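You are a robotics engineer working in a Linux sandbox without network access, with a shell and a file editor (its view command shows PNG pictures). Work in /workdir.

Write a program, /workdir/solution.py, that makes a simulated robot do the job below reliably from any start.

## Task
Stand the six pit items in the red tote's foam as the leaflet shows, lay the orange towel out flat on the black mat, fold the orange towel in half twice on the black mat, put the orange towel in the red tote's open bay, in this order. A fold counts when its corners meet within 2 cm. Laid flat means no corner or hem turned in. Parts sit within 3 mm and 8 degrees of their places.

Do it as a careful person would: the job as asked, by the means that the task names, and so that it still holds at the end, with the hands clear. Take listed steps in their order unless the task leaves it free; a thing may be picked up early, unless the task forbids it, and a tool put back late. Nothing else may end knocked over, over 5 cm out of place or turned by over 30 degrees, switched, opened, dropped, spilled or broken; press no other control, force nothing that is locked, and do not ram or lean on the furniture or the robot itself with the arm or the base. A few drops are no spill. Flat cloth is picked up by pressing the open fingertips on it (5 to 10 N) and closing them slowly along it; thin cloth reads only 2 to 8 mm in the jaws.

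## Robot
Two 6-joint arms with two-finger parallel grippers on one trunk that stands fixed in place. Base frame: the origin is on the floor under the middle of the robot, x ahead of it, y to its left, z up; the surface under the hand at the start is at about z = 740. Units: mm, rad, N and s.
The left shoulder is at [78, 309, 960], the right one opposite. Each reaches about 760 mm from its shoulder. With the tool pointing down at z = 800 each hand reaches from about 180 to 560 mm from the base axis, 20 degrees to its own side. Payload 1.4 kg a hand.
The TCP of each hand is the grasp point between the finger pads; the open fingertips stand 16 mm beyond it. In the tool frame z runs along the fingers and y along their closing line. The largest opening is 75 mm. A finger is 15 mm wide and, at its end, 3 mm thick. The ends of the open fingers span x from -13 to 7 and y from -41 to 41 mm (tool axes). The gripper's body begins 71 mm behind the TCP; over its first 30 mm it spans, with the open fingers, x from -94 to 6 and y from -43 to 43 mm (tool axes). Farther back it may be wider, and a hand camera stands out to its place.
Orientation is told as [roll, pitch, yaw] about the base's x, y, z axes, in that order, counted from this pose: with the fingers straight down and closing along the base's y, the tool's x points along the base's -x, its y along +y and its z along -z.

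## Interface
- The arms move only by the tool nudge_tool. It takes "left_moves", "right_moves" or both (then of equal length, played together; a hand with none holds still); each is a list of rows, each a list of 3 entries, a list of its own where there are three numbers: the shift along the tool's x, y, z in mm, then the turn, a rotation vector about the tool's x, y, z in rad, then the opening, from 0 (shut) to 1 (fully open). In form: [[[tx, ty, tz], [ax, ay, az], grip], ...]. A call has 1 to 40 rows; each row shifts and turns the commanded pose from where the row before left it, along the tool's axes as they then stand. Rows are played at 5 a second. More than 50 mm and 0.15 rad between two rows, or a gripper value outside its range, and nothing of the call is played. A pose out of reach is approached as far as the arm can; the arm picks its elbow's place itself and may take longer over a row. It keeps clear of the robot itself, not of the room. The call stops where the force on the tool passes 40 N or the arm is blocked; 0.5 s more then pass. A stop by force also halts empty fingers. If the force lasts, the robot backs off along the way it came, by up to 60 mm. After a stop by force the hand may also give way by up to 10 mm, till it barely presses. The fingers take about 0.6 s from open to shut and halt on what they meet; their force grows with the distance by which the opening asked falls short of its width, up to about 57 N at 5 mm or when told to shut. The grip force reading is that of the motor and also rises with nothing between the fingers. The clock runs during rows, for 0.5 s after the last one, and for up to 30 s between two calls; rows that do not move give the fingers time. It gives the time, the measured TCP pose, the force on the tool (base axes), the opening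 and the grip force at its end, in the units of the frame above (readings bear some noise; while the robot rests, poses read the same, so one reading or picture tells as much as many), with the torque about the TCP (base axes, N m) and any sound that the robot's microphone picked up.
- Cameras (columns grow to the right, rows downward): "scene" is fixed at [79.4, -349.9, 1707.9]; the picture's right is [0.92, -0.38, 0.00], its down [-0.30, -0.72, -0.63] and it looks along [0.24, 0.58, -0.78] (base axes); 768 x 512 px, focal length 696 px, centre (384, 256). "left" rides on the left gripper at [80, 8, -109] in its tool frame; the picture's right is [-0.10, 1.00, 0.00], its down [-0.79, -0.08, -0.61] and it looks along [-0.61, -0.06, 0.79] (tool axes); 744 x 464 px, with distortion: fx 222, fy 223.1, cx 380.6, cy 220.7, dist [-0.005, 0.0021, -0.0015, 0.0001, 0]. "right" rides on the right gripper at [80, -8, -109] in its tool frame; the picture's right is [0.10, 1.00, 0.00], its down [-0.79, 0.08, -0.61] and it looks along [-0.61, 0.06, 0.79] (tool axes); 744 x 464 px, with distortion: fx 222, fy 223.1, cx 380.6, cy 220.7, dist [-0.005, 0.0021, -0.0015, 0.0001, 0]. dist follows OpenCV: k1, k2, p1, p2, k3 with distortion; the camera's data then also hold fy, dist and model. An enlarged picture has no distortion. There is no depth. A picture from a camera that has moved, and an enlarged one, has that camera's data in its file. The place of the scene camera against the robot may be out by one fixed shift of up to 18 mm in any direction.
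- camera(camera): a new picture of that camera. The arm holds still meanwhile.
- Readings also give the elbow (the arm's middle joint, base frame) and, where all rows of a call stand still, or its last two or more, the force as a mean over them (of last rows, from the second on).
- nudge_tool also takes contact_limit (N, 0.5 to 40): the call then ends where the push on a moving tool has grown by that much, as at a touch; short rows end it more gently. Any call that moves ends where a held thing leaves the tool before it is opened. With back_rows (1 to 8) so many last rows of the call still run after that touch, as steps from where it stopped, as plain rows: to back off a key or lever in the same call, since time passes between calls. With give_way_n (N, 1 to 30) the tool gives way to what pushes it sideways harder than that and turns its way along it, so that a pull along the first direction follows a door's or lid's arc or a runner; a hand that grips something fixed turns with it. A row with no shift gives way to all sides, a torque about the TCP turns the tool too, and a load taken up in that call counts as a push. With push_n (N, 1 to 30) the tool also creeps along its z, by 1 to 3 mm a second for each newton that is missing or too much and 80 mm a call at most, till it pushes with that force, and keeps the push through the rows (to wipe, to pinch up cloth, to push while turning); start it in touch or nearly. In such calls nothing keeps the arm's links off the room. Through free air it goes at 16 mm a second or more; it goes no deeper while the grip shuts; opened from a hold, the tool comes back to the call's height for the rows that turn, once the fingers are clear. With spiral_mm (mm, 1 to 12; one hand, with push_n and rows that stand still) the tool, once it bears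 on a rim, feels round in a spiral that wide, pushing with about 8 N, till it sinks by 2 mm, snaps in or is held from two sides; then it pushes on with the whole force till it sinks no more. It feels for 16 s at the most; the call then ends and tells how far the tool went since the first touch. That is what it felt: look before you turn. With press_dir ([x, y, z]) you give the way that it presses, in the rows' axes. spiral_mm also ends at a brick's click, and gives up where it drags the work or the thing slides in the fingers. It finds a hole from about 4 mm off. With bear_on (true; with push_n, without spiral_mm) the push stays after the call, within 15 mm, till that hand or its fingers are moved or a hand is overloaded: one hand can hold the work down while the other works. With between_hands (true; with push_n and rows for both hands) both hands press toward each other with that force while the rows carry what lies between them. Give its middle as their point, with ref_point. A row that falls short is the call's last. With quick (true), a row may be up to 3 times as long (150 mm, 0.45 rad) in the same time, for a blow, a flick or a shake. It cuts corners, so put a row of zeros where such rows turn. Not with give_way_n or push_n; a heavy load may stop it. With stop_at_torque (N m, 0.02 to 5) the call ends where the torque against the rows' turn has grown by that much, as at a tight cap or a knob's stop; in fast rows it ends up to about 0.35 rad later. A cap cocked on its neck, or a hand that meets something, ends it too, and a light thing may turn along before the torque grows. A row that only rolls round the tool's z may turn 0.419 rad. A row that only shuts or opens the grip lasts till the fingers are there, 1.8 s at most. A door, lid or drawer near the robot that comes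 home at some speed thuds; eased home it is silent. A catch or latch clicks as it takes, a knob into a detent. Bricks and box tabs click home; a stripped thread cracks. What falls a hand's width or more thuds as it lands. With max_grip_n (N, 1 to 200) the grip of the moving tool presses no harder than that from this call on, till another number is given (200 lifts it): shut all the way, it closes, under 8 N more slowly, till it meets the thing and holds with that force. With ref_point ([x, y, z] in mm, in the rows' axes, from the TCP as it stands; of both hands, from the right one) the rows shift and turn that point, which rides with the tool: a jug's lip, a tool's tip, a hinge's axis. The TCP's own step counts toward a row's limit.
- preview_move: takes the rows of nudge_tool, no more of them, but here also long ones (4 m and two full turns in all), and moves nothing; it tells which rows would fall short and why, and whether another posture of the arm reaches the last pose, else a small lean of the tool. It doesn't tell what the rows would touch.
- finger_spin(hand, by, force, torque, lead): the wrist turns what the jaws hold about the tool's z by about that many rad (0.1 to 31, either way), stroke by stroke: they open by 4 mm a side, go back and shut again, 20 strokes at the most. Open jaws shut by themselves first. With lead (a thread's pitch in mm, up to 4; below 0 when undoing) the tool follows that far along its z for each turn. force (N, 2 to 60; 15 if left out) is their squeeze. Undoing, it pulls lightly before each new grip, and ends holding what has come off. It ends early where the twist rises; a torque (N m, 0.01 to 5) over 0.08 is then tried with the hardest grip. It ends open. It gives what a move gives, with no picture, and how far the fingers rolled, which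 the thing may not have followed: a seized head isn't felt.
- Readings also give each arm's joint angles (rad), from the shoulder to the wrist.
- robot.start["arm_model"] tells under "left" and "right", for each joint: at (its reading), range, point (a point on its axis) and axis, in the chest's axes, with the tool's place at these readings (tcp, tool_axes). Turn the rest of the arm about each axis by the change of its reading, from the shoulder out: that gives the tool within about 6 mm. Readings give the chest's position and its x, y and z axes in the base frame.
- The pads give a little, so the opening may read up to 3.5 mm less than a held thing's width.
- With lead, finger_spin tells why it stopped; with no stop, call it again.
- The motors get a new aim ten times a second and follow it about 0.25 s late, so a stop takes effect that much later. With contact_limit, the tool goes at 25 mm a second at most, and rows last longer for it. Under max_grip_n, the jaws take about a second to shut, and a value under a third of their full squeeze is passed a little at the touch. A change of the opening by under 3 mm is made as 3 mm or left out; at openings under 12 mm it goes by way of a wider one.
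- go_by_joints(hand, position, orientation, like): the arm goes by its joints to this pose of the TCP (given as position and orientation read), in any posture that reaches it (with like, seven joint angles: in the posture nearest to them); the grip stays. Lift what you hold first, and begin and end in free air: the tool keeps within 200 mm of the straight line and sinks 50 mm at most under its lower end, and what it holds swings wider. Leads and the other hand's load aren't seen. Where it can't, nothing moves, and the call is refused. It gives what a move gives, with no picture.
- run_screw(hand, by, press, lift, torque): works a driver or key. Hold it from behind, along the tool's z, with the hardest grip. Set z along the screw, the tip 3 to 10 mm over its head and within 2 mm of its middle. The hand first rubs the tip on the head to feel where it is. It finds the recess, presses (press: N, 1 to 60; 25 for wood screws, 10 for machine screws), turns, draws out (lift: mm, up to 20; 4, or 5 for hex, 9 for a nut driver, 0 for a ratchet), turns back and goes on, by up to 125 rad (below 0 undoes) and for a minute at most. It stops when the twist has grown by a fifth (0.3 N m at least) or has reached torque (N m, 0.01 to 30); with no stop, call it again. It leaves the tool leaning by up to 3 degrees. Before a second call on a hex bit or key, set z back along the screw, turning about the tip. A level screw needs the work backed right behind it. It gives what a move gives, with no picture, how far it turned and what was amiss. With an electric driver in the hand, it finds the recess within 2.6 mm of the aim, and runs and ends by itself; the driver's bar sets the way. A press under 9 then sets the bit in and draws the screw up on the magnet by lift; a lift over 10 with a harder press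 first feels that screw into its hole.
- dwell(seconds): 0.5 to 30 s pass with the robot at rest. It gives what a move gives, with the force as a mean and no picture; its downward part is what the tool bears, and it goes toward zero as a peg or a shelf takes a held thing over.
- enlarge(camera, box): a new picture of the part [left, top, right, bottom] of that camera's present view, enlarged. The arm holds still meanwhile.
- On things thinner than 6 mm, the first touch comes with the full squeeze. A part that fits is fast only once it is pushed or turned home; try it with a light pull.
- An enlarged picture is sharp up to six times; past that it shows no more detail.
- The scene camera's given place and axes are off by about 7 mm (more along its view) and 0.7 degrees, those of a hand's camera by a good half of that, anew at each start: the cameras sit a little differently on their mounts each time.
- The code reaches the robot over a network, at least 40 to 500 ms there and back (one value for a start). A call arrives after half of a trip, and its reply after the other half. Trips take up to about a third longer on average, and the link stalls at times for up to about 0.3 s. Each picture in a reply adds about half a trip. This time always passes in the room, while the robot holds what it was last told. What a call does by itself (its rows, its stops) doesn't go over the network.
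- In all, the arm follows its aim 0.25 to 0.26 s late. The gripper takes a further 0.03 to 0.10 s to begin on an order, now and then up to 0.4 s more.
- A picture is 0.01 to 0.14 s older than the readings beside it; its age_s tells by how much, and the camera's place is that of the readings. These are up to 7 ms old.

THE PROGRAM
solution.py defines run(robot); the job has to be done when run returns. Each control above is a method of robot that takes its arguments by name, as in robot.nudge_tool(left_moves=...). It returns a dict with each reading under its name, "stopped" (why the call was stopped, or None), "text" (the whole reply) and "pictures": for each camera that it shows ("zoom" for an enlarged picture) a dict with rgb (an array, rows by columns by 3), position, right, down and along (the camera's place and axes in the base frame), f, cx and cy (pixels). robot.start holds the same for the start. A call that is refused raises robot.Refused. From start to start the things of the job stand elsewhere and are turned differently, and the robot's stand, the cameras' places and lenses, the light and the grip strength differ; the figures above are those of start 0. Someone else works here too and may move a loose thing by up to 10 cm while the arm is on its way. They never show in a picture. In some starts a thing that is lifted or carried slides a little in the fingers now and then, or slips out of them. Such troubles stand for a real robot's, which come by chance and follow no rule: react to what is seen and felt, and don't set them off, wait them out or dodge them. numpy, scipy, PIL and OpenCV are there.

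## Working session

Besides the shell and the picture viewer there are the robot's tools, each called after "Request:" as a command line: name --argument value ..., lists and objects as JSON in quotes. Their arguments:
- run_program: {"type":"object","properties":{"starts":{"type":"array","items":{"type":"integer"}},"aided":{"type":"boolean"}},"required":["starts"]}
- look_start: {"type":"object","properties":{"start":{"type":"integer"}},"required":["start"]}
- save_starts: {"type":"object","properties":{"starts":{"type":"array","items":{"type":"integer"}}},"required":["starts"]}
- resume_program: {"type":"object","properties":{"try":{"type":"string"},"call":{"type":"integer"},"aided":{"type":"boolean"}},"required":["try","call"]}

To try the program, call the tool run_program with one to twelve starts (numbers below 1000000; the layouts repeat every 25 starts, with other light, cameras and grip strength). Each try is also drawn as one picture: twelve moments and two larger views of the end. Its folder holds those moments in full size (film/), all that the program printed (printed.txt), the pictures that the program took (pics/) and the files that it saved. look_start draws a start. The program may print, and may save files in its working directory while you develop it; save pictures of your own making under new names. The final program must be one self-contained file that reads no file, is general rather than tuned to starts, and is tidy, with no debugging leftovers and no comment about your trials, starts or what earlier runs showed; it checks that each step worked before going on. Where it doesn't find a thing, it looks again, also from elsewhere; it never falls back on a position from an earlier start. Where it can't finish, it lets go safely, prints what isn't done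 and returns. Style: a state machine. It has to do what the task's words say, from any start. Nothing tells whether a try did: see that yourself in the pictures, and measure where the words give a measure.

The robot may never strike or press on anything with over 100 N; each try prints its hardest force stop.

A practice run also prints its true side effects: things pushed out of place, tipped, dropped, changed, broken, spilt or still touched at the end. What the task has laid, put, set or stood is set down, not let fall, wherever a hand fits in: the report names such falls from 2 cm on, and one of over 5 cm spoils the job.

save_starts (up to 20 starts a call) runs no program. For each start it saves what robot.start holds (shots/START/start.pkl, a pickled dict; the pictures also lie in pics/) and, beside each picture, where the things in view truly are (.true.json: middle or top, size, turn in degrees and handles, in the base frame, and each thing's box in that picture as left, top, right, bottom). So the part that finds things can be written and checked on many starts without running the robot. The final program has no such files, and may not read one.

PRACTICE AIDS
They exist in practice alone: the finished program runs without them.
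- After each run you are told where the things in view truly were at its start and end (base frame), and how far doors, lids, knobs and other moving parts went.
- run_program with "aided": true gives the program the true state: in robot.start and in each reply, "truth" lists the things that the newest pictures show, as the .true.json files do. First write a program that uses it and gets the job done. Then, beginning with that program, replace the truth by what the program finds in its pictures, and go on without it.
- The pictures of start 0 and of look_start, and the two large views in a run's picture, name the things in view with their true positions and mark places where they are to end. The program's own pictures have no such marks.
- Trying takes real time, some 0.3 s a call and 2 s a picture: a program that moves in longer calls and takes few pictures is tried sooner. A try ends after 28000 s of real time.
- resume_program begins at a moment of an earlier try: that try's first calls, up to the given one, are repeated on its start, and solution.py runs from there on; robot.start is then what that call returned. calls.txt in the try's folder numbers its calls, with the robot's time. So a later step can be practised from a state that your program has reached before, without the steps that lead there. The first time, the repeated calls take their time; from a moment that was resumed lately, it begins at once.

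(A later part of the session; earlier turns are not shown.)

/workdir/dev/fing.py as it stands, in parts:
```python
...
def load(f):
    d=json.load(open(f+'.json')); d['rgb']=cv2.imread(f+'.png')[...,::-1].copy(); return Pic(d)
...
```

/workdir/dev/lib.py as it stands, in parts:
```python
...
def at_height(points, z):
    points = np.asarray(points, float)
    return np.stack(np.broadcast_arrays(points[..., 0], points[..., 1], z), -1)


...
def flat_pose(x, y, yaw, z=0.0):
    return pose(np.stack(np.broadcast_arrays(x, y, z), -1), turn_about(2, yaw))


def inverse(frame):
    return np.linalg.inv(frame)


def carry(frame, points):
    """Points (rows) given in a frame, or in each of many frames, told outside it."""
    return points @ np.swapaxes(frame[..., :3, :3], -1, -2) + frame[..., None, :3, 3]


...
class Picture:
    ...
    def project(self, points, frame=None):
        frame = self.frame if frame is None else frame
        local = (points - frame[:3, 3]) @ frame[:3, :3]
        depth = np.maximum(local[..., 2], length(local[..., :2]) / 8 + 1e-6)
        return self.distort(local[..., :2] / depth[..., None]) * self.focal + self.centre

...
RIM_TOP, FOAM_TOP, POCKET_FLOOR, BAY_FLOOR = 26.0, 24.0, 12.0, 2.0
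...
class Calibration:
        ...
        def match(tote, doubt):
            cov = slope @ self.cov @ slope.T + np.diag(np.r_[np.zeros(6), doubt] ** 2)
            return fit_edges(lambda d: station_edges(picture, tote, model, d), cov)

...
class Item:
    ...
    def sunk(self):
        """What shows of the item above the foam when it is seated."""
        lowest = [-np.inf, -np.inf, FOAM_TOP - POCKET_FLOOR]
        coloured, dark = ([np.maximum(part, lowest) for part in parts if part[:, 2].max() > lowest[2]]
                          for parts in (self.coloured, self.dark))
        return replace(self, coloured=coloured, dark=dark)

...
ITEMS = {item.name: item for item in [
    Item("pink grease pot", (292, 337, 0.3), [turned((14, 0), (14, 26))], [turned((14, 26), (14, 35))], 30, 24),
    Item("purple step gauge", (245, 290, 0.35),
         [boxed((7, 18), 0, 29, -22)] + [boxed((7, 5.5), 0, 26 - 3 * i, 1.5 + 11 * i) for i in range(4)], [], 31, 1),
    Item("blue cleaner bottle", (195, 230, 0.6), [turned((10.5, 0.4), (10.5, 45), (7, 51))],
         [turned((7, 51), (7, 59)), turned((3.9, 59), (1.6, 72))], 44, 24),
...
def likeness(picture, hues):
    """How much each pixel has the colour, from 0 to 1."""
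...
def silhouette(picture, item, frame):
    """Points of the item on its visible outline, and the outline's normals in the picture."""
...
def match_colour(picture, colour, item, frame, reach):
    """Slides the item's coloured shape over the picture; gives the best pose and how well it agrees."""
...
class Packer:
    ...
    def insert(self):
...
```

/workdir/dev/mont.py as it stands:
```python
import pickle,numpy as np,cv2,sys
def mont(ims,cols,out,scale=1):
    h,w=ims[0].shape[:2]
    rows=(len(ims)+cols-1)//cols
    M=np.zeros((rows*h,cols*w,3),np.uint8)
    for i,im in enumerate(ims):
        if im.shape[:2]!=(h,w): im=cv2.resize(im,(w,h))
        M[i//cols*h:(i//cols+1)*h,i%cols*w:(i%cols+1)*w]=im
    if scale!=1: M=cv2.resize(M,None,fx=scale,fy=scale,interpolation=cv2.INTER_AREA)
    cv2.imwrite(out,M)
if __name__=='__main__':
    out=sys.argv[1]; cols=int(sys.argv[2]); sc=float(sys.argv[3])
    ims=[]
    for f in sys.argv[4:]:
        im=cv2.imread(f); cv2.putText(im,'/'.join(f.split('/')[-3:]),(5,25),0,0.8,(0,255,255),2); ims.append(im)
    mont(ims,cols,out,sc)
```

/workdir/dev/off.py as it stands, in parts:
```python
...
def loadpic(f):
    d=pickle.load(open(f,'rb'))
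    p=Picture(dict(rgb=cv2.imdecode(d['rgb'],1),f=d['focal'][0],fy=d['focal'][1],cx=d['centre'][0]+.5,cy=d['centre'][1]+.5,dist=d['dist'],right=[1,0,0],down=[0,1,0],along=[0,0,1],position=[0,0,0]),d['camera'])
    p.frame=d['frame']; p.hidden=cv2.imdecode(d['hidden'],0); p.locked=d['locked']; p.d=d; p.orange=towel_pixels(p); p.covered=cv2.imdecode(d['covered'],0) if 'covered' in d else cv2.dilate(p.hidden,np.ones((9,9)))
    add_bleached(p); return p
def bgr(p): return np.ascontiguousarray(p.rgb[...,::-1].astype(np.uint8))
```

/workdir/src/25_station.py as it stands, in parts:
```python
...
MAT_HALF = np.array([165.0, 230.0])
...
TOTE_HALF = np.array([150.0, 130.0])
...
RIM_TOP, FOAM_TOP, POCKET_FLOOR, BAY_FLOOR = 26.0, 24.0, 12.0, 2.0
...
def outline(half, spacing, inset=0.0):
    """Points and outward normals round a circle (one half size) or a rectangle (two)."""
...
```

View /tmp/m.png

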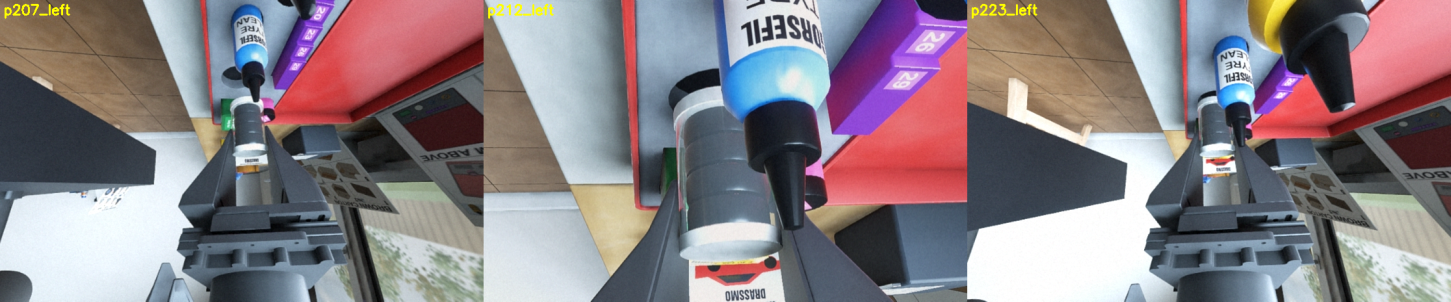

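```bash
cd /workdir/dev && sed -n 1,193p ../src/35_finding.py; ./T 065_start18 150 | grep "check_seat\|Setback\|PLAN" | head -20
```

```text
# ---------------------------------------------------------------- finding the six items

WORK_LOW, WORK_HIGH = np.array([-195.0, -540.0]), np.array([195.0, 320.0])


def turned(*sections):
    return np.vstack([at_height(ring(32) * radius, z) for radius, z in sections])


def boxed(half, low, high, y=0.0, rounding=0.2):
    quarters = ring(32).reshape(4, 8, 2)
    corners = (np.sign(quarters[:, 1:2]) * np.subtract(half, rounding) + rounding * quarters).reshape(-1, 2)
    return np.vstack([at_height(corners + [0, y], z) for z in (low, high)])


@dataclass
class Item:
    """An item as convex parts about the middle of its foot, turned as it stands in its pocket."""
    name: str
    hues: tuple         # degrees, then the least saturation; empty for white
    coloured: list
    dark: list
    grip_height: float
    symmetry: int       # how many turns about its axis leave it alike

    def __post_init__(self):
        self.middle, self.half = POCKETS[self.name]
        self.points = np.vstack(self.coloured + self.dark)
        self.height = self.points[:, 2].max()
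        self.round = len(self.half) == 1

    def sunk(self):
        """What shows of the item above the foam when it is seated."""
        lowest = [-np.inf, -np.inf, FOAM_TOP - POCKET_FLOOR]
        coloured, dark = ([np.maximum(part, lowest) for part in parts if part[:, 2].max() > lowest[2]]
                          for parts in (self.coloured, self.dark))
        return replace(self, coloured=coloured, dark=dark)

    def resting_poses(self, tipped):
        """Its poses on a level surface at the origin, upright first, with the span of distinct yaws."""
        quarter = np.pi / 2
        turns = [np.eye(3), turn_about(1, quarter)]
        turns += [turn_about(1, -quarter)] if self.symmetry == 1 else []
        turns += [turn_about(0, quarter)] if self.symmetry == 2 else []
        turns += [turn_about(1, np.pi)] if self.height < 50 and self.symmetry > 1 else []
        poses = []
        for turn in turns if tipped else turns[:1]:
            points = self.points @ turn.T
            low, high = points.min(0), points.max(0)
            span = 2 * np.pi / (self.symmetry if abs(turn[2, 2]) > 0.5 else 1)
            poses.append((pose(-at_height((low + high) / 2, low[2]), turn), span))
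        return poses


ITEMS = {item.name: item for item in [
    Item("pink grease pot", (292, 337, 0.3), [turned((14, 0), (14, 26))], [turned((14, 26), (14, 35))], 30, 24),
    Item("purple step gauge", (245, 290, 0.35),
         [boxed((7, 18), 0, 29, -22)] + [boxed((7, 5.5), 0, 26 - 3 * i, 1.5 + 11 * i) for i in range(4)], [], 31, 1),
    Item("blue cleaner bottle", (195, 230, 0.6), [turned((10.5, 0.4), (10.5, 45), (7, 51))],
         [turned((7, 51), (7, 59)), turned((3.9, 59), (1.6, 72))], 44, 24),
    Item("yellow oil bottle", (35, 66, 0.5), [turned((13, 0.4), (13, 51), (9.3, 56))],
         [turned((7, 56.5), (7, 65)), turned((3.9, 65), (1.6, 78))], 49, 24),
    Item("green battery tin", (120, 185, 0.35),
         [boxed((15.7, 27.7), 0, 26, rounding=4.4), boxed((16, 28), 26, 34, rounding=4.4)], [], 32, 2),
    Item("clear wheel tube", (), [turned((16, 0), (16, 5)), turned((16, 43), (16, 48))],
         [turned((12.8, 5), (12.8, 43))], 42, 24)]}


def likeness(picture, hues):
    """How much each pixel has the colour, from 0 to 1."""
    hue, saturation, value = cv2.split(cv2.cvtColor(cv2.GaussianBlur(picture.rgb, (0, 0), 0.8), cv2.COLOR_RGB2HSV))
    if not hues:
        mat = picture.project(at_height(np.random.default_rng(0).uniform(-1, 1, (3000, 2)) * MAT_HALF, 0.0))
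        mat = picture.sample(value, mat)[picture.shows(mat)]
        dark = np.percentile(mat, 35) if len(mat) > 20 else 50
        return np.float32(np.clip((value * (1 - saturation) - dark) / (20 + 1.2 * dark) - 0.3, 0, 1) * (saturation < 0.4))
    first, last, least = hues
    return np.float32(((hue > first) & (hue < last)) * np.clip((saturation - least) / 0.12 + 0.5, 0, 1)
                      * np.clip(saturation * value / 10 - 0.8, 0, 1))


def silhouette(picture, item, frame):
    """Points of the item on its visible outline, and the outline's normals in the picture."""
    parts = item.coloured + item.dark
    hulls = []
    for part in parts:
        pixels = picture.project(carry(frame, part))
        order = cv2.convexHull(np.float32(pixels), returnPoints=False).ravel()
        order = np.r_[order, order[0]]
        hulls.append((part[order], pixels[order], unit(np.diff(pixels[order], axis=0))[:, ::-1] * [1, -1]))
    ranges = [length(carry(frame, part).mean(0) - picture.eye) for part in parts]
    spacing = max(3.0, 2.5 * picture.focal[0] / ranges[0])
    points, normals = [], []
    for i, (corners, pixels, outward) in enumerate(hulls):
        way = np.r_[0, np.cumsum(length(np.diff(pixels, axis=0)))]
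        stops = np.arange(spacing / 2, way[-1], spacing)
        local = np.column_stack([np.interp(stops, way, column) for column in corners.T])
        at = picture.project(carry(frame, local))
        seen = picture.shows(at)
        for j, (_, other, other_outward) in enumerate(hulls):
            if j != i and (ranges[j] < ranges[i] or not item.dark):
                seen &= np.sum((at[:, None] - other[:-1]) * other_outward, -1).max(1) > 0.5
        points.append(local[seen])
        normals.append(outward[np.searchsorted(way, stops) - 1][seen])
    return np.vstack(points), np.vstack(normals)


def fit_item(picture, item, frame, cov):
    """The item's pose refined on its outline; cov is the doubt of a twist about its middle."""
    middle = frame @ pose([0, 0, item.height / 2])

    def moved(change):
        return twisted(middle, change) @ pose([0, 0, -item.height / 2])

    def edges_at(change):
        points, normals = silhouette(picture, item, moved(change))
        noise = max(1.0, 0.3 * picture.focal[0] / length(middle[:3, 3] - picture.eye))
        return [Edges(lambda d: picture.project(carry(moved(d), points)), normals,
                      lambda *where: any_step(picture, *where), noise)]

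    fit = fit_edges(edges_at, cov)
    return moved(fit.change), fit


def colour_spots(picture, colour, z, size):
    """Places in the work area, at height z, that stand out by the colour; the clearest first."""
    cell = 3.0
    grid = np.stack(np.meshgrid(*(np.arange(a - 45, b + 45, cell) for a, b in zip(WORK_LOW, WORK_HIGH))), -1)
    pixels = picture.project(at_height(grid, z))
    view = np.float32(picture.sample(colour, pixels) * picture.shows(pixels))
    spots = cv2.GaussianBlur(view, (0, 0), size / cell / 4) - cv2.GaussianBlur(view, (0, 0), size / cell / 1.6)
    peaks = (spots == cv2.dilate(spots, np.ones((15, 15)))) & (spots > 0.08)
    peaks &= ((grid > WORK_LOW) & (grid < WORK_HIGH)).all(-1)
    return grid[peaks][np.argsort(-spots[peaks])]


def match_colour(picture, colour, item, frame, reach):
    """Slides the item's coloured shape over the picture; gives the best pose and how well it agrees."""
    middle = carry(frame, np.vstack(item.coloured)).mean(0)
    at = picture.project(middle)
    step = max(1.0, picture.focal[0] / max(picture.depth(middle), 40))
    parts = [(carry(frame, part), i < len(item.coloured)) for i, part in enumerate(item.coloured + item.dark)]
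    half = int(min(abs(picture.project(carry(frame, item.points)) - at).max() / step, 90)) + 5
    shape = np.zeros((2 * half + 1,) * 2, np.uint8)
    for points, coloured in sorted(parts, key=lambda part: -length(part[0].mean(0) - picture.eye)):
        corners = np.int32(((picture.project(points) - at) / step + half) * 16)
        cv2.fillConvexPoly(shape, cv2.convexHull(corners), int(coloured), shift=4)
    rim = cv2.dilate(shape, np.ones((9, 9))) - shape
    pixels = at + step * (np.moveaxis(np.indices((2 * (half + reach) + 1,) * 2)[::-1], 0, -1) - half - reach)
    window = picture.sample(colour, pixels)
    glare = (picture.sample(picture.rgb, pixels).max(-1) > 240) & (window < 0.5)
    seen = np.float32(picture.shows(pixels) & ~glare)
    window *= seen
    inside, around, area = (cv2.matchTemplate(image, np.float32(mask), cv2.TM_CCORR)
                            for image, mask in ((window, shape), (window, rim), (seen, shape)))
    agreement = inside / (0.6 * area + 0.4 * shape.sum() + 1.5 * around + 1)
    best = np.unravel_index(agreement.argmax(), agreement.shape)
    found = picture.on_plane(at + step * (np.array(best[::-1]) - reach), middle[2])
    return agreement[best], shifted(frame, found - middle)


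def ground_height(tote, place):
    """Height of the surface under a place: mat, foam or bay."""
    local = carry(inverse(tote), at_height(place, 0.0)[None])[0, :2]
    if (abs(local - FOAM_MIDDLE) < FOAM_HALF + 3).all():
        return FOAM_TOP
    return BAY_FLOOR if (abs(local) < TOTE_HALF).all() else 0.0


def find_item(picture, item, tote, tipped=False, expected=None):
    """How sure it is (0 to 1) that the picture shows the item, and its pose on the mat or the tote."""
    colour = likeness(picture, item.hues)
    matches = []
    for face, (rest, span) in enumerate(item.resting_poses(tipped)):
        heights = carry(rest, np.vstack(item.coloured))[:, 2]
        spots = colour_spots(picture, colour, heights.mean() if item.hues else heights.max() - 2, 30)
        for spot in spots[:3 if item.hues else 8]:
            tries = [match_colour(picture, colour, item, flat_pose(*spot, yaw, ground_height(tote, spot)) @ rest, 28)
                     for yaw in np.arange(0, span - 0.1, np.radians(10))]
            _, frame = max(tries, key=lambda match: match[0])
            for yaw in np.arange(0, span - 0.1, np.pi):
                either_way = frame @ inverse(rest) @ flat_pose(0, 0, yaw) @ rest
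                matches.append((match_colour(picture, colour, item, either_way, 14), 0.85 if face else 1.0))
    matches = sorted(matches, key=lambda match: -match[0][0] * match[1])[:4 + 2 * tipped]
    if expected is not None:
        matches.append(((match_colour(picture, colour, item, expected, 3)[0], expected), 1.0))
    found = [(0.0, None)]
    for (agreement, frame), likely in matches:
        if agreement > 0.2:
            frame, fit = fit_item(picture, item, frame, np.diag(np.square([0.003, 0.003, 0.08, 2.5, 2.5, 0.3])))
            found.append((likely * agreement ** 0.4 * fit.share ** 0.6, frame))
    return max(found, key=lambda match: match[0])

PLAN pink grease pot right lean 30.01 30.0 w 28 True [ 1.65 -115.39 -0.04] [0 0 1] -> [ -88.25 -451.08 12 ] [ 0 -0 1] 0.19
Setback: the pink grease pot is not where it was seen.
PLAN pink grease pot right lean 0.03 -0.0 w 28 True [ -56.29 -178.32 0.2 ] [0 0 1] -> [ -88.26 -451.08 12 ] [0 0 1] 0.18
 check_seat pink grease pot 51 0.88 [ 0.62 -0.57 -0.08] [ 0.24 -0.28 1.19] mid [ -88.14 -447.35 30.69] tilt 0.84 (array([ -87.,-446., 29]),-149.0,0)
PLAN purple step gauge right lean 15.01 15.0 w 14 True [-119.67 -64.08 -0.01] [0 0 1] -> [ -88.14 -352.07 12 ] [-0 -0 1] 0.04
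 check_seat purple step gauge 57 0.95 [ 1.97 0.2 -0.01] [ 0.07 0.18 -0.91] mid [ -85.68 -352.28 25.59] tilt 1.98 (array([ -85.,-350., 26]),-90.0,0)
PLAN blue cleaner bottle right lean 0.02 -0.0 w 21 True [ -71.95 -141.88 -0.4 ] [0 0 1] -> [-127.7 -345.22 12 ] [0 0 1] 0.13
 check_seat blue cleaner bottle 47 0.73 [-0.74 1.61 -0.03] [-0.26 0.02 0.06] mid [-127.52 -344.25 48.06] tilt 1.78 (array([-126.,-343., 48]),-36.0,0)
PLAN yellow oil bottle left lean 22.51 22.5 w 26 True [ 11.75 -35.2 -0.4 ] [0 0 1] -> [-127.02 -294.27 12 ] [0 0 1] 0.1
 check_seat yellow oil bottle 27 0.3 [-1.87 -1.24 0.06] [ 0.57 -0.79 2.62] mid [-126.4 -295 53.62] tilt 2.25 (array([-127.,-294., 51]),-135.0,0)
Setback: the yellow oil bottle is not seated.
Setback: the yellow oil bottle is nowhere to be seen.
PLAN yellow oil bottle right lean 22.54 22.5 w 26 True [-127.06 -294.76 23.65] [-0 0 1] -> [-126.82 -294.01 12 ] [-0 0 1] 0.13
Setback: the yellow oil bottle is not where it was seen.
PLAN yellow oil bottle right lean 7.61 7.5 w 26 True [-127.08 -294.75 23.63] [0 0 1] -> [-126.85 -294 12 ] [0 0 1] 0.16
Setback: the yellow oil bottle is not where it was seen.
PLAN yellow oil bottle right lean 15.13 15.0 w 26 True [-127.09 -294.61 23.56] [0 0 1] -> [-126.88 -294.01 12 ] [-0 -0 1] 0.13
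Setback: the yellow oil bottle is not where it was seen.
PLAN yellow oil bottle right lean 0.06 -0.0 w 26 True [-127.13 -294.74 23.61] [0 0 1] -> [-126.9 -294 12 ] [0 0 1] 0.13
Setback: the yellow oil bottle is not where it was seen.
```

```bash
cd /workdir/dev && cat > t_seat.py <<'EOF'
from off import *
import re
ims=[]
for lf in sorted(glob.glob('/workdir/runs/*/log.txt')):
    run=lf.split('/')[3]
    if int(run[:3])<int(sys.argv[1]): continue
    last=None
    for l in open(lf):
        m=re.match(r'\s*\[(\d+)\] enlarge camera=(\w+)',l)
        if m: last=m
        m=re.match(r'\s*check_seat (\w+ \w+ \w+) (\d+) (\S+)',l)
        if m and float(m[3])<float(sys.argv[2]):
            p=loadpic(f'/workdir/runs/{run}/p{int(last[1]):03d}_{last[2]}.pkl'); it=ITEMS[m[1]]
            seat=p.d['tote']@flat_pose(*it.middle,0,POCKET_FLOOR)
            a,F=match_colour(p,likeness(p,it.hues),it.sunk(),seat,3)
            im=bgr(p)
            for u in p.project(carry(seat,silhouette(p,it.sunk(),seat)[0])): cv2.circle(im,np.int32(u).tolist(),2,(0,0,255),-1)
            cv2.putText(im,f'{run} {last[1]} {m[1][:5]} sh {m[3]} col {a:.2f}',(5,30),0,1,(0,255,0),2); ims.append(im)
print(len(ims)); mont(ims[:20],4,'/tmp/m.png',0.5)
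EOF
python3 t_seat.py 13 0.56
```

```text
6
```

View /tmp/m.png

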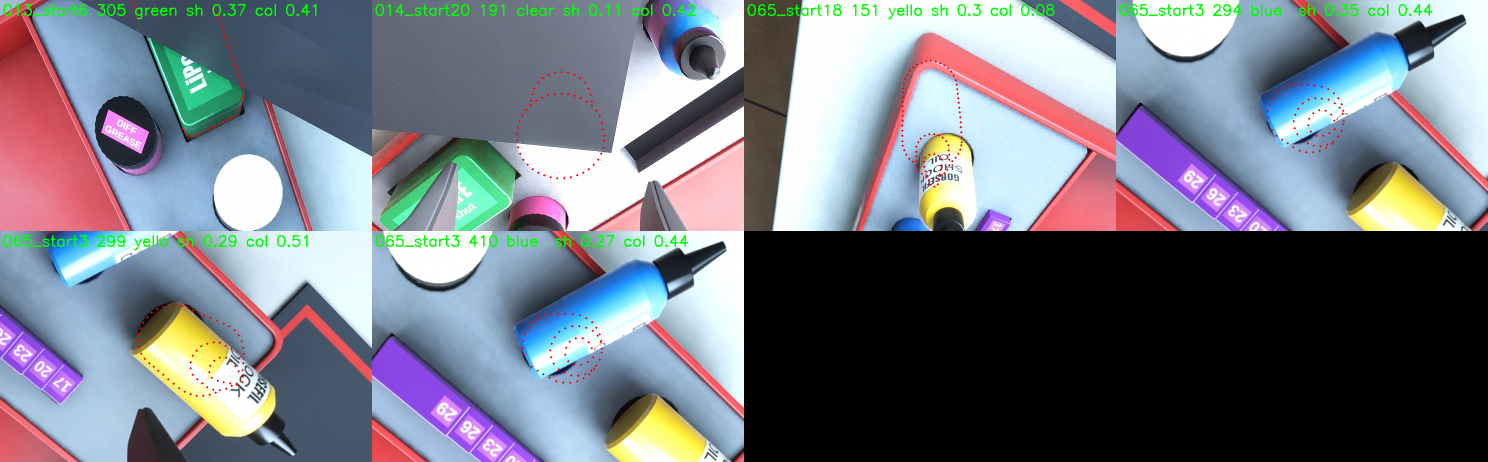

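```bash
cd /workdir/dev && sed -n '/\[146\]/,/\[153\]/p' ../runs/065_start18/log.txt | cut -c1-210; grep -n "def see_station" -A52 ../src/25_station.py | cut -d- -f2-; grep -h "stopped in row" ../runs/065_start3/log.txt | head -1 | cut -c100-; grep -B12 "met something" ../runs/065_start18/log.txt | grep -v "fix \|STATE" | cut -c1-170 | head -24
```

```text
  [146] nudge_tool lx2 p[403.3, -145.8, 822.7] F[2.8, -3.0, -1.4] w24.5 g35.1  t=194.4 real=0.7  
  [147] nudge_tool lx8 p[404.0, -145.7, 817.0] F[-4.3, 5.9, -1.1] w24.5 g34.2 contact_limit=8 t=196.0 real=1.4 stopped in row 5 (left hand): the force on the tool changed by as much as was asked; the commanded 
STATE g yellow oil bottle (array([-127., -293.,   57.]), -135.0, 0) call 147 real 237
STATE release yellow oil bottle (array([-127., -293.,   57.]), -135.0, 0)
  [148] nudge_tool lx3 p[404.8, -146.5, 817.7] F[-2.5, 2.8, -0.8] w34.3 g0.1  t=197.3 real=1.2  
  [149] nudge_tool lx8 p[407.9, -148.9, 921.3] F[-3.6, 4.8, -1.0] w34.3 g0.1  t=199.6 real=1.3  
  [150] camera camera=left t=None real=1.6  
     fix left 13 0.10 d [-0.  -0.1  0. ] [ 0.3 -0.1  0.2] sd [0.9 1.1 1. ] tote [  -7.41 -386.79   -0.  ]
  [151] enlarge camera=left box=[274, 19, 477, 145] t=None real=1.7  ['3.66 times; it has an f, cx and cy of its own']
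     fix left 2 0.06 d [-0.3 -0.2  0. ] [ 1.3 -1.3  0.9] sd [0.9 1.  1. ] tote [  -7.41 -386.79   -0.  ]
     check_seat yellow oil bottle 27 0.3 [-1.87 -1.24  0.06] [ 0.57 -0.79  2.62] mid [-126.4  -295.     53.62] tilt 2.25 (array([-127., -294.,   51.]), -135.0, 0)
Setback: the yellow oil bottle is not seated.
STATE g yellow oil bottle (array([-127., -294.,   51.]), -135.0, 0) call 151 real 244
STATE recover yellow oil bottle (array([-127., -294.,   51.]), -135.0, 0)
STATE g yellow oil bottle (array([-127., -294.,   51.]), -135.0, 0) call 151 real 244
STATE choose yellow oil bottle (array([-127., -294.,   51.]), -135.0, 0)
STATE g yellow oil bottle (array([-127., -294.,   51.]), -135.0, 0) call 151 real 244
STATE search yellow oil bottle (array([-127., -294.,   51.]), -135.0, 0)
  [152] nudge_tool lx4 p[373.3, -63.5, 916.4] F[1.7, -1.9, 2.5] w74.4 g0.0  t=202.4 real=1.0  
  [153] camera camera=left t=None real=1.8  
241:    def see_station(self, picture, read=None, q=None, filled=()):
        """Matches the mat and the tote in the picture, learns from it and sets the picture's pose."""
        if picture.camera != "scene":
            kept, part = self.play_left(picture.camera, q), self.part[picture.camera, "play"]
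            self.mean[part] *= kept
            self.cov[part] *= kept
            self.cov[:, part] *= kept
            self.loosen((picture.camera, "play"), self.PLAY * np.sqrt(1 - kept ** 2))
            self.last_seen[picture.camera] = q
        else:
            self.loosen("scene", np.repeat([0.002, 1.5], 3) * (1 + 8 * length(picture.stated[:3, 2] - self.gaze)))
            self.gaze = picture.stated[:3, 2]
        picture.frame, slope = self.camera_frame(picture, read, q)
        slope = np.vstack([slope, self.slope("tote")])
        model = station_model(filled)

        def match(tote, doubt):
            cov = slope @ self.cov @ slope.T + np.diag(np.r_[np.zeros(6), doubt] ** 2)
            return fit_edges(lambda d: station_edges(picture, tote, model, d), cov)

        fit = match(self["tote"], np.zeros(3))
        if self.settled and fit.share < 0.7:
            moved = self["tote"] + match(self["tote"], [40, 40, 0.15]).change[6:]
            second = match(moved, [6, 6, 0.04])
            if second.share > 0.75 and second.matched > max(60, fit.matched + 30):
                self.move_tote(moved)
                fit = second
        surprise = fit.change @ np.linalg.solve(slope @ self.cov @ slope.T, fit.change)
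        picture.locked = fit.matched >= np.clip(3 * surprise, 25, 60) and fit.share > 0.45
        picture.merit = fit.matched * fit.share
        if picture.locked:
            self.absorb(slope, fit)
            picture.frame = twisted(picture.frame, fit.change)
        return fit


def find_mat(pictures):
    """The mat's rough pose in the base frame, from the best match of the station in any of the pictures."""
    best, most = None, 50
    for picture in pictures:
        for guess in station_guesses(picture):
            calibration = Calibration(guess)
            picture.frame = calibration.base @ picture.stated
            doubt = np.r_[[0.025 if picture.camera == "scene" else 0.05] * 3, [12] * 3, 8, 8, 0.02]
            model = station_model(())
            fit = fit_edges(lambda d: station_edges(picture, calibration["tote"], model, d), np.diag(doubt ** 2))
            merit = fit.matched * fit.share * (2 if picture.camera == "scene" else 1)
            if merit > most:
                best, most = guess, merit
    return best
=1.8 stopped in row 3 (right hand): the held thing left the tool; the commanded pose is now the measured one ['stopped in row 3 (right hand): the held thing left the tool; the commanded pose is now the measured one']
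  [267] nudge_tool rx9 p[646.8, -6.6, 836.0] F[-1.2, -0.2, 1.9] w74.6 g0.0  t=327.7 real=2.7  
  [268] camera camera=right t=None real=1.7  
  [269] enlarge camera=right box=[276, 31, 499, 170] t=None real=1.5  ['3.33 times; it has an f, cx and cy of its own']
     find green battery tin 0.69 [ 110.6  -176.98   16.97] [0. 0. 1.] (array([ 109., -178.,   17.]), 145.0, 0)
  [270] nudge_tool rx1 p[646.8, -6.7, 835.9] F[-1.8, -0.8, 1.3] w74.6 g0.1  t=331.1 real=1.6  
  [271] nudge_tool rx2 p[647.5, -7.9, 826.4] F[-7.1, -2.4, 1.2] w74.6 g0.1  t=332.2 real=0.7  
  [272] nudge_tool rx9 p[645.7, -7.7, 798.6] F[0.7, -0.2, -0.9] w74.6 g0.1 contact_limit=12 t=334.2 real=1.2 stopped in row 7 (right hand): the force on the tool changed 
Setback: the fingers met something on their way down to the green battery tin.
--
  [274] nudge_tool rx3 p[637.2, -11.9, 796.7] F[10.0, 3.6, -1.1] w74.6 g0.1  t=338.2 real=1.7  
  [275] camera camera=right t=None real=1.3  
  [276] enlarge camera=right box=[272, 105, 465, 226] t=None real=1.4  ['3.84 times; it has an f, cx and cy of its own']
     find green battery tin 0.77 [ 112.06 -174.2    17.25] [0. 0. 1.] (array([ 109., -178.,   17.]), 145.0, 0)
  [277] nudge_tool rx1 p[637.8, -11.7, 796.0] F[7.4, 3.6, 0.0] w74.6 g0.1  t=341.8 real=1.6  
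  [278] nudge_tool rx3 p[650.0, -5.2, 803.1] F[-8.0, -3.6, 0.4] w74.6 g0.0  t=343.1 real=0.8  
  [279] nudge_tool rx3 p[650.7, -4.8, 789.5] F[-1.0, 0.1, 1.1] w74.6 g0.1  t=344.3 real=1.0  
  [280] nudge_tool rx2 p[643.0, -6.6, 767.1] F[-6.3, -3.2, 1.4] w74.6 g0.0 contact_limit=12 t=345.9 real=1.1 stopped in row 2 (right hand): the force on the tool changed 
Setback: the fingers met something on their way down to the green battery tin.
```

```bash
cd /workdir/dev && cat > t_x.py <<'EOF'
from off import *
ims=[]
for n in sys.argv[2:]:
    p=loadpic(glob.glob(f'/workdir/runs/{sys.argv[1]}/p{int(n):03d}_*.pkl')[0]); im=bgr(p)
    for P in (at_height(outline(MAT_HALF,4)[0],0.),carry(p.d['tote'],at_height(outline(TOTE_HALF,4)[0],RIM_TOP))):
        for u in p.project(P): cv2.circle(im,np.int32(u).tolist(),1,(0,255,0),-1)
    ims.append(im)
mont(ims,2,'/tmp/m.png',0.8)
EOF
python3 t_x.py 065_start18 141 150; sed -n '/\[140\]/,/\[146\]/p' ../runs/065_start18/log.txt | cut -c1-130; sed -n 150,240p ../src/25_station.py | grep -n "PLAY\|def play_left" -A3 | head -40; sed -n 118,178p ../src/20_picture.py
```

```text
  [140] camera camera=left t=None real=2.0  
     fix left 120 0.98 d [ 0.   0.1 -0. ] [-0.3  0.1 -0.8] sd [0.4 0.2 0.5] tote [  -7.39 -386.79   -0.  ]
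  [141] enlarge camera=left box=[267, 110, 501, 256] t=None real=1.7  ['3.17 times; it has an f, cx and cy of its own']
     fix left 64 1.00 d [ 0. -0.  0.] [ 0.1 -0.1 -0.1] sd [0.4 0.3 0.4] tote [  -7.41 -386.79   -0.  ]
     refit yellow oil bottle 52 0.87 [ 0.03 -0.1  -0.03] [-0.03  0.03  0.03] mid [-126.84 -295.16   69.98] tilt 0.31 (array([-127.
     refit yellow oil bottle 50 0.83 [-0.05 -0.11 -0.02] [-0.07  0.13  0.11] mid [-126.88 -295.06   70.06] tilt 0.26 (array([-127.
     refit yellow oil bottle 50 0.83 [ 0.   -0.   -0.02] [ 0. -0. -0.] mid [-126.88 -295.06   70.06] tilt 0.26 (array([-127., -294
  [142] nudge_tool lx2 p[403.8, -146.7, 822.1] F[1.4, -1.4, 0.5] w24.5 g34.8  t=190.1 real=0.8  
  [143] nudge_tool lx2 p[403.7, -146.6, 822.1] F[-1.0, 0.9, -0.5] w24.5 g34.6  t=191.2 real=0.7  
  [144] nudge_tool lx2 p[403.6, -145.2, 822.1] F[-1.2, 2.2, -0.4] w24.5 g34.8  t=192.2 real=0.8  
  [145] nudge_tool lx2 p[402.9, -145.7, 823.2] F[-1.4, 1.6, -0.8] w24.5 g35.1  t=193.3 real=0.8  
  [146] nudge_tool lx2 p[403.3, -145.8, 822.7] F[2.8, -3.0, -1.4] w24.5 g35.1  t=194.4 real=0.7  
32:    def play_left(self, hand, q):
33-        return np.exp(-length(q - self.last_seen[hand]) / 1.5 - 0.03)
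34-
35-    def error(self, hand, q):
    """The parameters whose edges best meet the measured strengths, by annealed sampling."""
    rng = np.random.default_rng(0)
    root = np.linalg.cholesky(cov)
    gain = slope @ root
    merit = np.maximum(strength, 0) / (np.maximum(strength, 0) + 20)
    rows = np.arange(len(slope))
    pool = rng.normal(size=(2500, len(cov)))
    slack = steps[-1] / 6
    while True:
        width = max(slack * 2, 1)
        blurred = gaussian_filter1d(maximum_filter1d(merit, int(width) | 1, axis=1), width / 2, axis=1)
        columns = np.clip(np.rint((pool @ gain.T - slope @ start - steps[0]) * 2), 0, len(steps) - 1)
        score = blurred[rows, columns.astype(int)].mean(1) - 0.002 * np.sum(pool ** 2, 1)
        best = pool[np.argsort(-score)[:25]]
        if slack < 1:
            return root @ best[0]
        spread = np.linalg.inv(gain.T @ gain / len(gain) * len(cov) / slack ** 2 + 4 * np.eye(len(cov)))
        jitter = rng.normal(size=(1000, len(cov))) @ np.linalg.cholesky(spread).T
        pool = np.vstack([best, np.repeat(best, 40, 0) + jitter])
        slack *= 0.72


def nearest_peaks(strength, steps, expected, window):
    """Sub-pixel offset of the best edge near each expected offset, and whether there is one."""
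    before, middle, after = strength[:, :-2], strength[:, 1:-1], strength[:, 2:]
    apart = (steps[1:-1] - expected[:, None]) / window[:, None]
    merit = np.where((middle >= before) & (middle > after) & (middle > 7), middle * (1 - apart ** 2), 0)
    pick = np.arange(len(merit)), merit.argmax(1)
    bend = np.minimum(before[pick] - 2 * middle[pick] + after[pick], -1e-6)
    fine = np.clip(0.25 * (before[pick] - after[pick]) / bend, -0.5, 0.5)
    return steps[1:-1][pick[1]] + fine, merit[pick] > 0


def fit_edges(edges_at, cov):
    """Robust fit of a model's edges, under a zero-mean prior on the change of its parameters."""
    change, probe = np.zeros(len(cov)), np.sqrt(np.diag(cov)) * 0.01
    prior = np.linalg.inv(cov)
    for stage in range(3):
        sets = [edges for edges in edges_at(change) if len(edges.normals)]
        if sum(len(edges.normals) for edges in sets) < 12:
            return Fit(np.zeros(len(cov)), cov)
        pixels = [edges.project(change) for edges in sets]
        slope = np.vstack([np.column_stack([np.sum((edges.project(change + d) - at) * edges.normals, 1)
                                            for d in np.diag(probe)]) for edges, at in zip(sets, pixels)]) / probe
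        noise = np.concatenate([np.broadcast_to(edges.noise, len(edges.normals)) for edges in sets])
        doubt = np.percentile(np.sqrt(np.sum(slope @ cov * slope, 1)), 80) if stage == 0 else 0
        reach = int(min(3 * doubt + 5 * np.median(noise), 110))
        steps = np.arange(-reach - 8, reach + 8.1, 0.5)
        strength = np.vstack([edges.respond(at, edges.normals, steps) for edges, at in zip(sets, pixels)])
        strength, steps, start = strength[:, 16:-16], steps[16:-16], change
        if stage == 0:
            change = search_edges(strength, steps, slope, start, cov)
        for window in (4, 3, 3) if stage < 2 else (3, 2, 2):
            found, valid = nearest_peaks(strength, steps, slope @ (change - start), window * noise)
            for _ in range(3):
                miss = (found - slope @ (change - start)) / noise
                weight = valid / noise ** 2 / (1 + (miss / (0.25 * window)) ** 2)
                information = prior + slope.T * weight @ slope
                change = np.linalg.solve(information, slope.T * weight @ (found + slope @ start))
    matched = valid & (abs(miss) < 0.8)
    return Fit(change, np.linalg.inv(information), int(matched.sum()), float(matched.mean()))
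```

View /tmp/m.png

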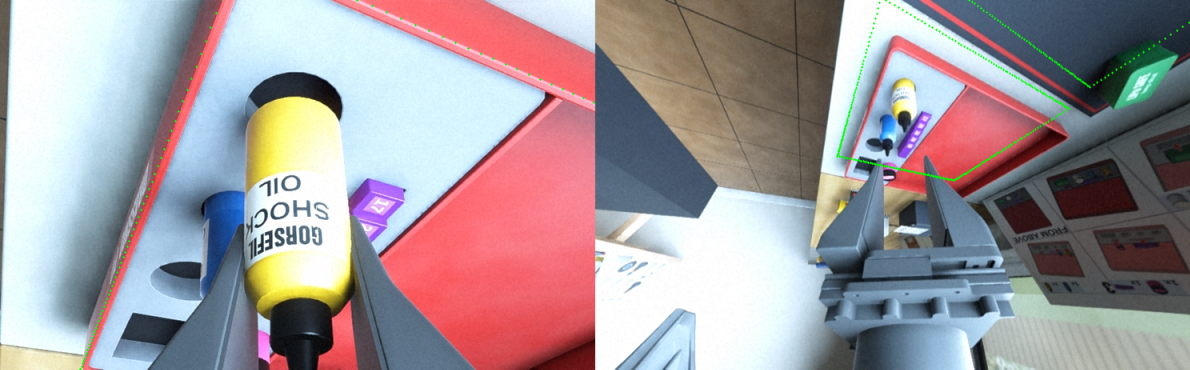

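```bash
cd /workdir/dev && sed -n '/^class Calibration/,/def see_fingers/p' ../src/25_station.py; cat ../runs/0[1-7]*/log.txt | grep -A1 "\] camera camera=[lr]" | grep " fix " | awk '{n++; if($4<0.45){b++; if($4>0 && $3/$4>60) c++}} END{print n,b,c}'
```

```text
class Calibration:
    """Kalman filter over the robot's stand, the tote's place, the cameras' mounts and the arms' errors."""

    JOINT_AXES = (2, 1, 1, 1, 0, 2)
    LINK_MASSES = (0, 1.5, 1.0, 0.5, 0.4, 0.7)
    PLAY = np.r_[[0.002] * 3, [0.004] * 3, [0.5] * 3]

    def __init__(self, mat, gaze=UP):
        links = [np.r_[np.where(np.arange(3) == axis, 0.025, 0.004), [1.2] * 3] for axis in self.JOINT_AXES]
        doubts = {"stand": [0.002, 0.002, 0.06, 25, 25, 3], "tote": [6, 6, 0.02], "scene": [0.009] * 3 + [12] * 3}
        for hand in HANDS:
            doubts[hand, "links"] = np.r_[np.concatenate(links), [0.004] * 6, [0.004] * 6]
            doubts[hand, "play"] = self.PLAY
            doubts[hand, "mount"] = [0.005] * 3 + [3.0] * 3
        ends = np.cumsum([len(doubt) for doubt in doubts.values()])
        self.part = {name: slice(end - len(doubt), end) for (name, doubt), end in zip(doubts.items(), ends)}
        self.cov = np.diag(np.concatenate(list(doubts.values())) ** 2)
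        self.mean = np.zeros(len(self.cov))
        self.mean[self.part["tote"]] = [*TOTE_BESIDE_MAT, 0]
        self.first_stand = inverse(flat_pose(*mat, MAT_HEIGHT))
        self.last_seen = {hand: np.zeros(6) for hand in HANDS}
        self.gaze = gaze
        self.settled = False

    def __getitem__(self, name):
        return self.mean[self.part[name]]

    @property
    def base(self):
        """The base frame's pose in the world."""
        return twisted(np.eye(4), self["stand"]) @ self.first_stand

    @property
    def tote(self):
        return flat_pose(*self["tote"])

    def mount(self, hand):
        return twisted(camera_mount(hand), self[hand, "mount"])

    def error_slopes(self, hand, q):
        """How the link errors (offsets, sag, backlash) and the passing play twist the tool, in base axes."""
        frames = link_frames(hand, q)
        places = np.array([frame[:3, 3] for frame in frames])
        middles = (places[:-1] + places[1:]) / 2
        links, joints, loads = [], [], []
        for i, (frame, axis) in enumerate(zip(frames, self.JOINT_AXES)):
            turn = frame[:3, :3]
            links.append(np.block([[turn, np.zeros((3, 3))], [np.cross(turn.T, places[6] - places[i]).T, turn]]))
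            joints.append(links[-1][:, axis])
            loads.append(np.cross(self.LINK_MASSES[i:] @ (middles[i:] - places[i]), UP) @ turn[:, axis] / 100)
        joints, loads = np.array(joints).T, np.array(loads)
        return (np.hstack(links + [joints * loads, joints * np.tanh(loads / 0.15)]),
                np.hstack([joints, np.eye(6)[:, 3:]]))

    def play_left(self, hand, q):
        return np.exp(-length(q - self.last_seen[hand]) / 1.5 - 0.03)

    def error(self, hand, q):
        links, play = self.error_slopes(hand, q)
        return links @ self[hand, "links"] + play @ self[hand, "play"] * self.play_left(hand, q) / np.exp(-0.03)

    def true_pose(self, hand, read, q):
        return self.base @ twisted(read, self.error(hand, q))

    def reading_for(self, hand, tool):
        """What the arm reads when its tool truly is at this world pose."""
        wanted = read = inverse(self.base) @ tool
        for _ in range(2):
            read = twisted(wanted, -self.error(hand, solve_joints(hand, read)[0]))
        return read

    def slope(self, name):
        return np.eye(len(self.mean))[self.part[name]]

    def absorb(self, slope, fit):
        prior = slope @ self.cov @ slope.T
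        gain = np.linalg.solve(prior, slope @ self.cov).T
        self.mean += gain @ fit.change
        self.cov -= gain @ (prior - fit.cov) @ gain.T
        self.cov = (self.cov + self.cov.T) / 2

    def loosen(self, name, doubt):
        self.cov[self.part[name], self.part[name]] += np.diag(np.square(doubt))

    def move_tote(self, place):
        self.mean[self.part["tote"]] = place
        self.loosen("tote", [6, 6, 0.04])

    def see_fingers(self, picture, opening):
1573 21 1
```

```bash
cd /workdir/dev && sed -n '/\[153\]/,/\[175\]/p' ../runs/065_start18/log.txt | grep "fix" | cut -c1-110 | head -5; python3 - <<'EOF'
import json,glob
for f in sorted(glob.glob('/workdir/runs/065_start18/pics/*.json')):
    d=json.load(open(f)); p=d.get('position') or d.get('position_mm')
    if 'left' in f and p and abs(p[0]-380)<150 and abs(p[1]+60)<90 and p[2]>940: print(f[-16:],{k:d[k] for k in d if k in('position','along','age_s','time_s')})
EOF
python3 - <<'EOF'
import sys; sys.path.insert(0,'/workdir/dev')
from off import *
p=loadpic('/workdir/runs/065_start18/p150_left.pkl'); print((inverse(p.d['base'])@p.frame)[:3,2:].T.round(3))
EOF
sed -n 149,151p ../runs/065_start18/calls.txt | cut -c1-200
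```

```text
     fix left 137 0.98 d [ 0.2  0.3 -0.2] [-3.4  0.8  0.4] sd [0.5 0.6 0.9] tote [  -7.05 -386.63   -0.01]
     fix left 99 0.99 d [ 0.2  0.2 -0. ] [-0.7  0.6 -0.6] sd [0.4 0.5 0.8] tote [  -7.06 -386.54   -0.01]
     fix left 115 0.89 d [ 0.1 -0.2  0.1] [ 1.5  0.6 -0.9] sd [0.4 0.4 0.5] tote [  -7.12 -386.51   -0.01]
     fix left 116 0.91 d [-0.1  0.   0. ] [ 0.2  0.2 -0.2] sd [0.4 0.4 0.4] tote [  -7.09 -386.49   -0.  ]
     fix left 194 0.97 d [-0.3 -0.3 -0. ] [ 0.4 -1.4  0.7] sd [0.4 0.5 0.3] tote [  -7.17 -386.48   -0.  ]
cs/177_left.json {'position': [358.6, -36.8, 979.6], 'along': [0.367, -0.8315, -0.4171], 'age_s': 0.031}
cs/180_left.json {'position': [320.4, 16.4, 1012.2], 'along': [0.3996, -0.6013, -0.6919], 'age_s': 0.021}
[[  0.381  -0.796  -0.471]
 [349.336 -30.28  974.637]]
149 199.6 s nudge_tool
150 199.7 s camera
151 200.6 s enlarge
```

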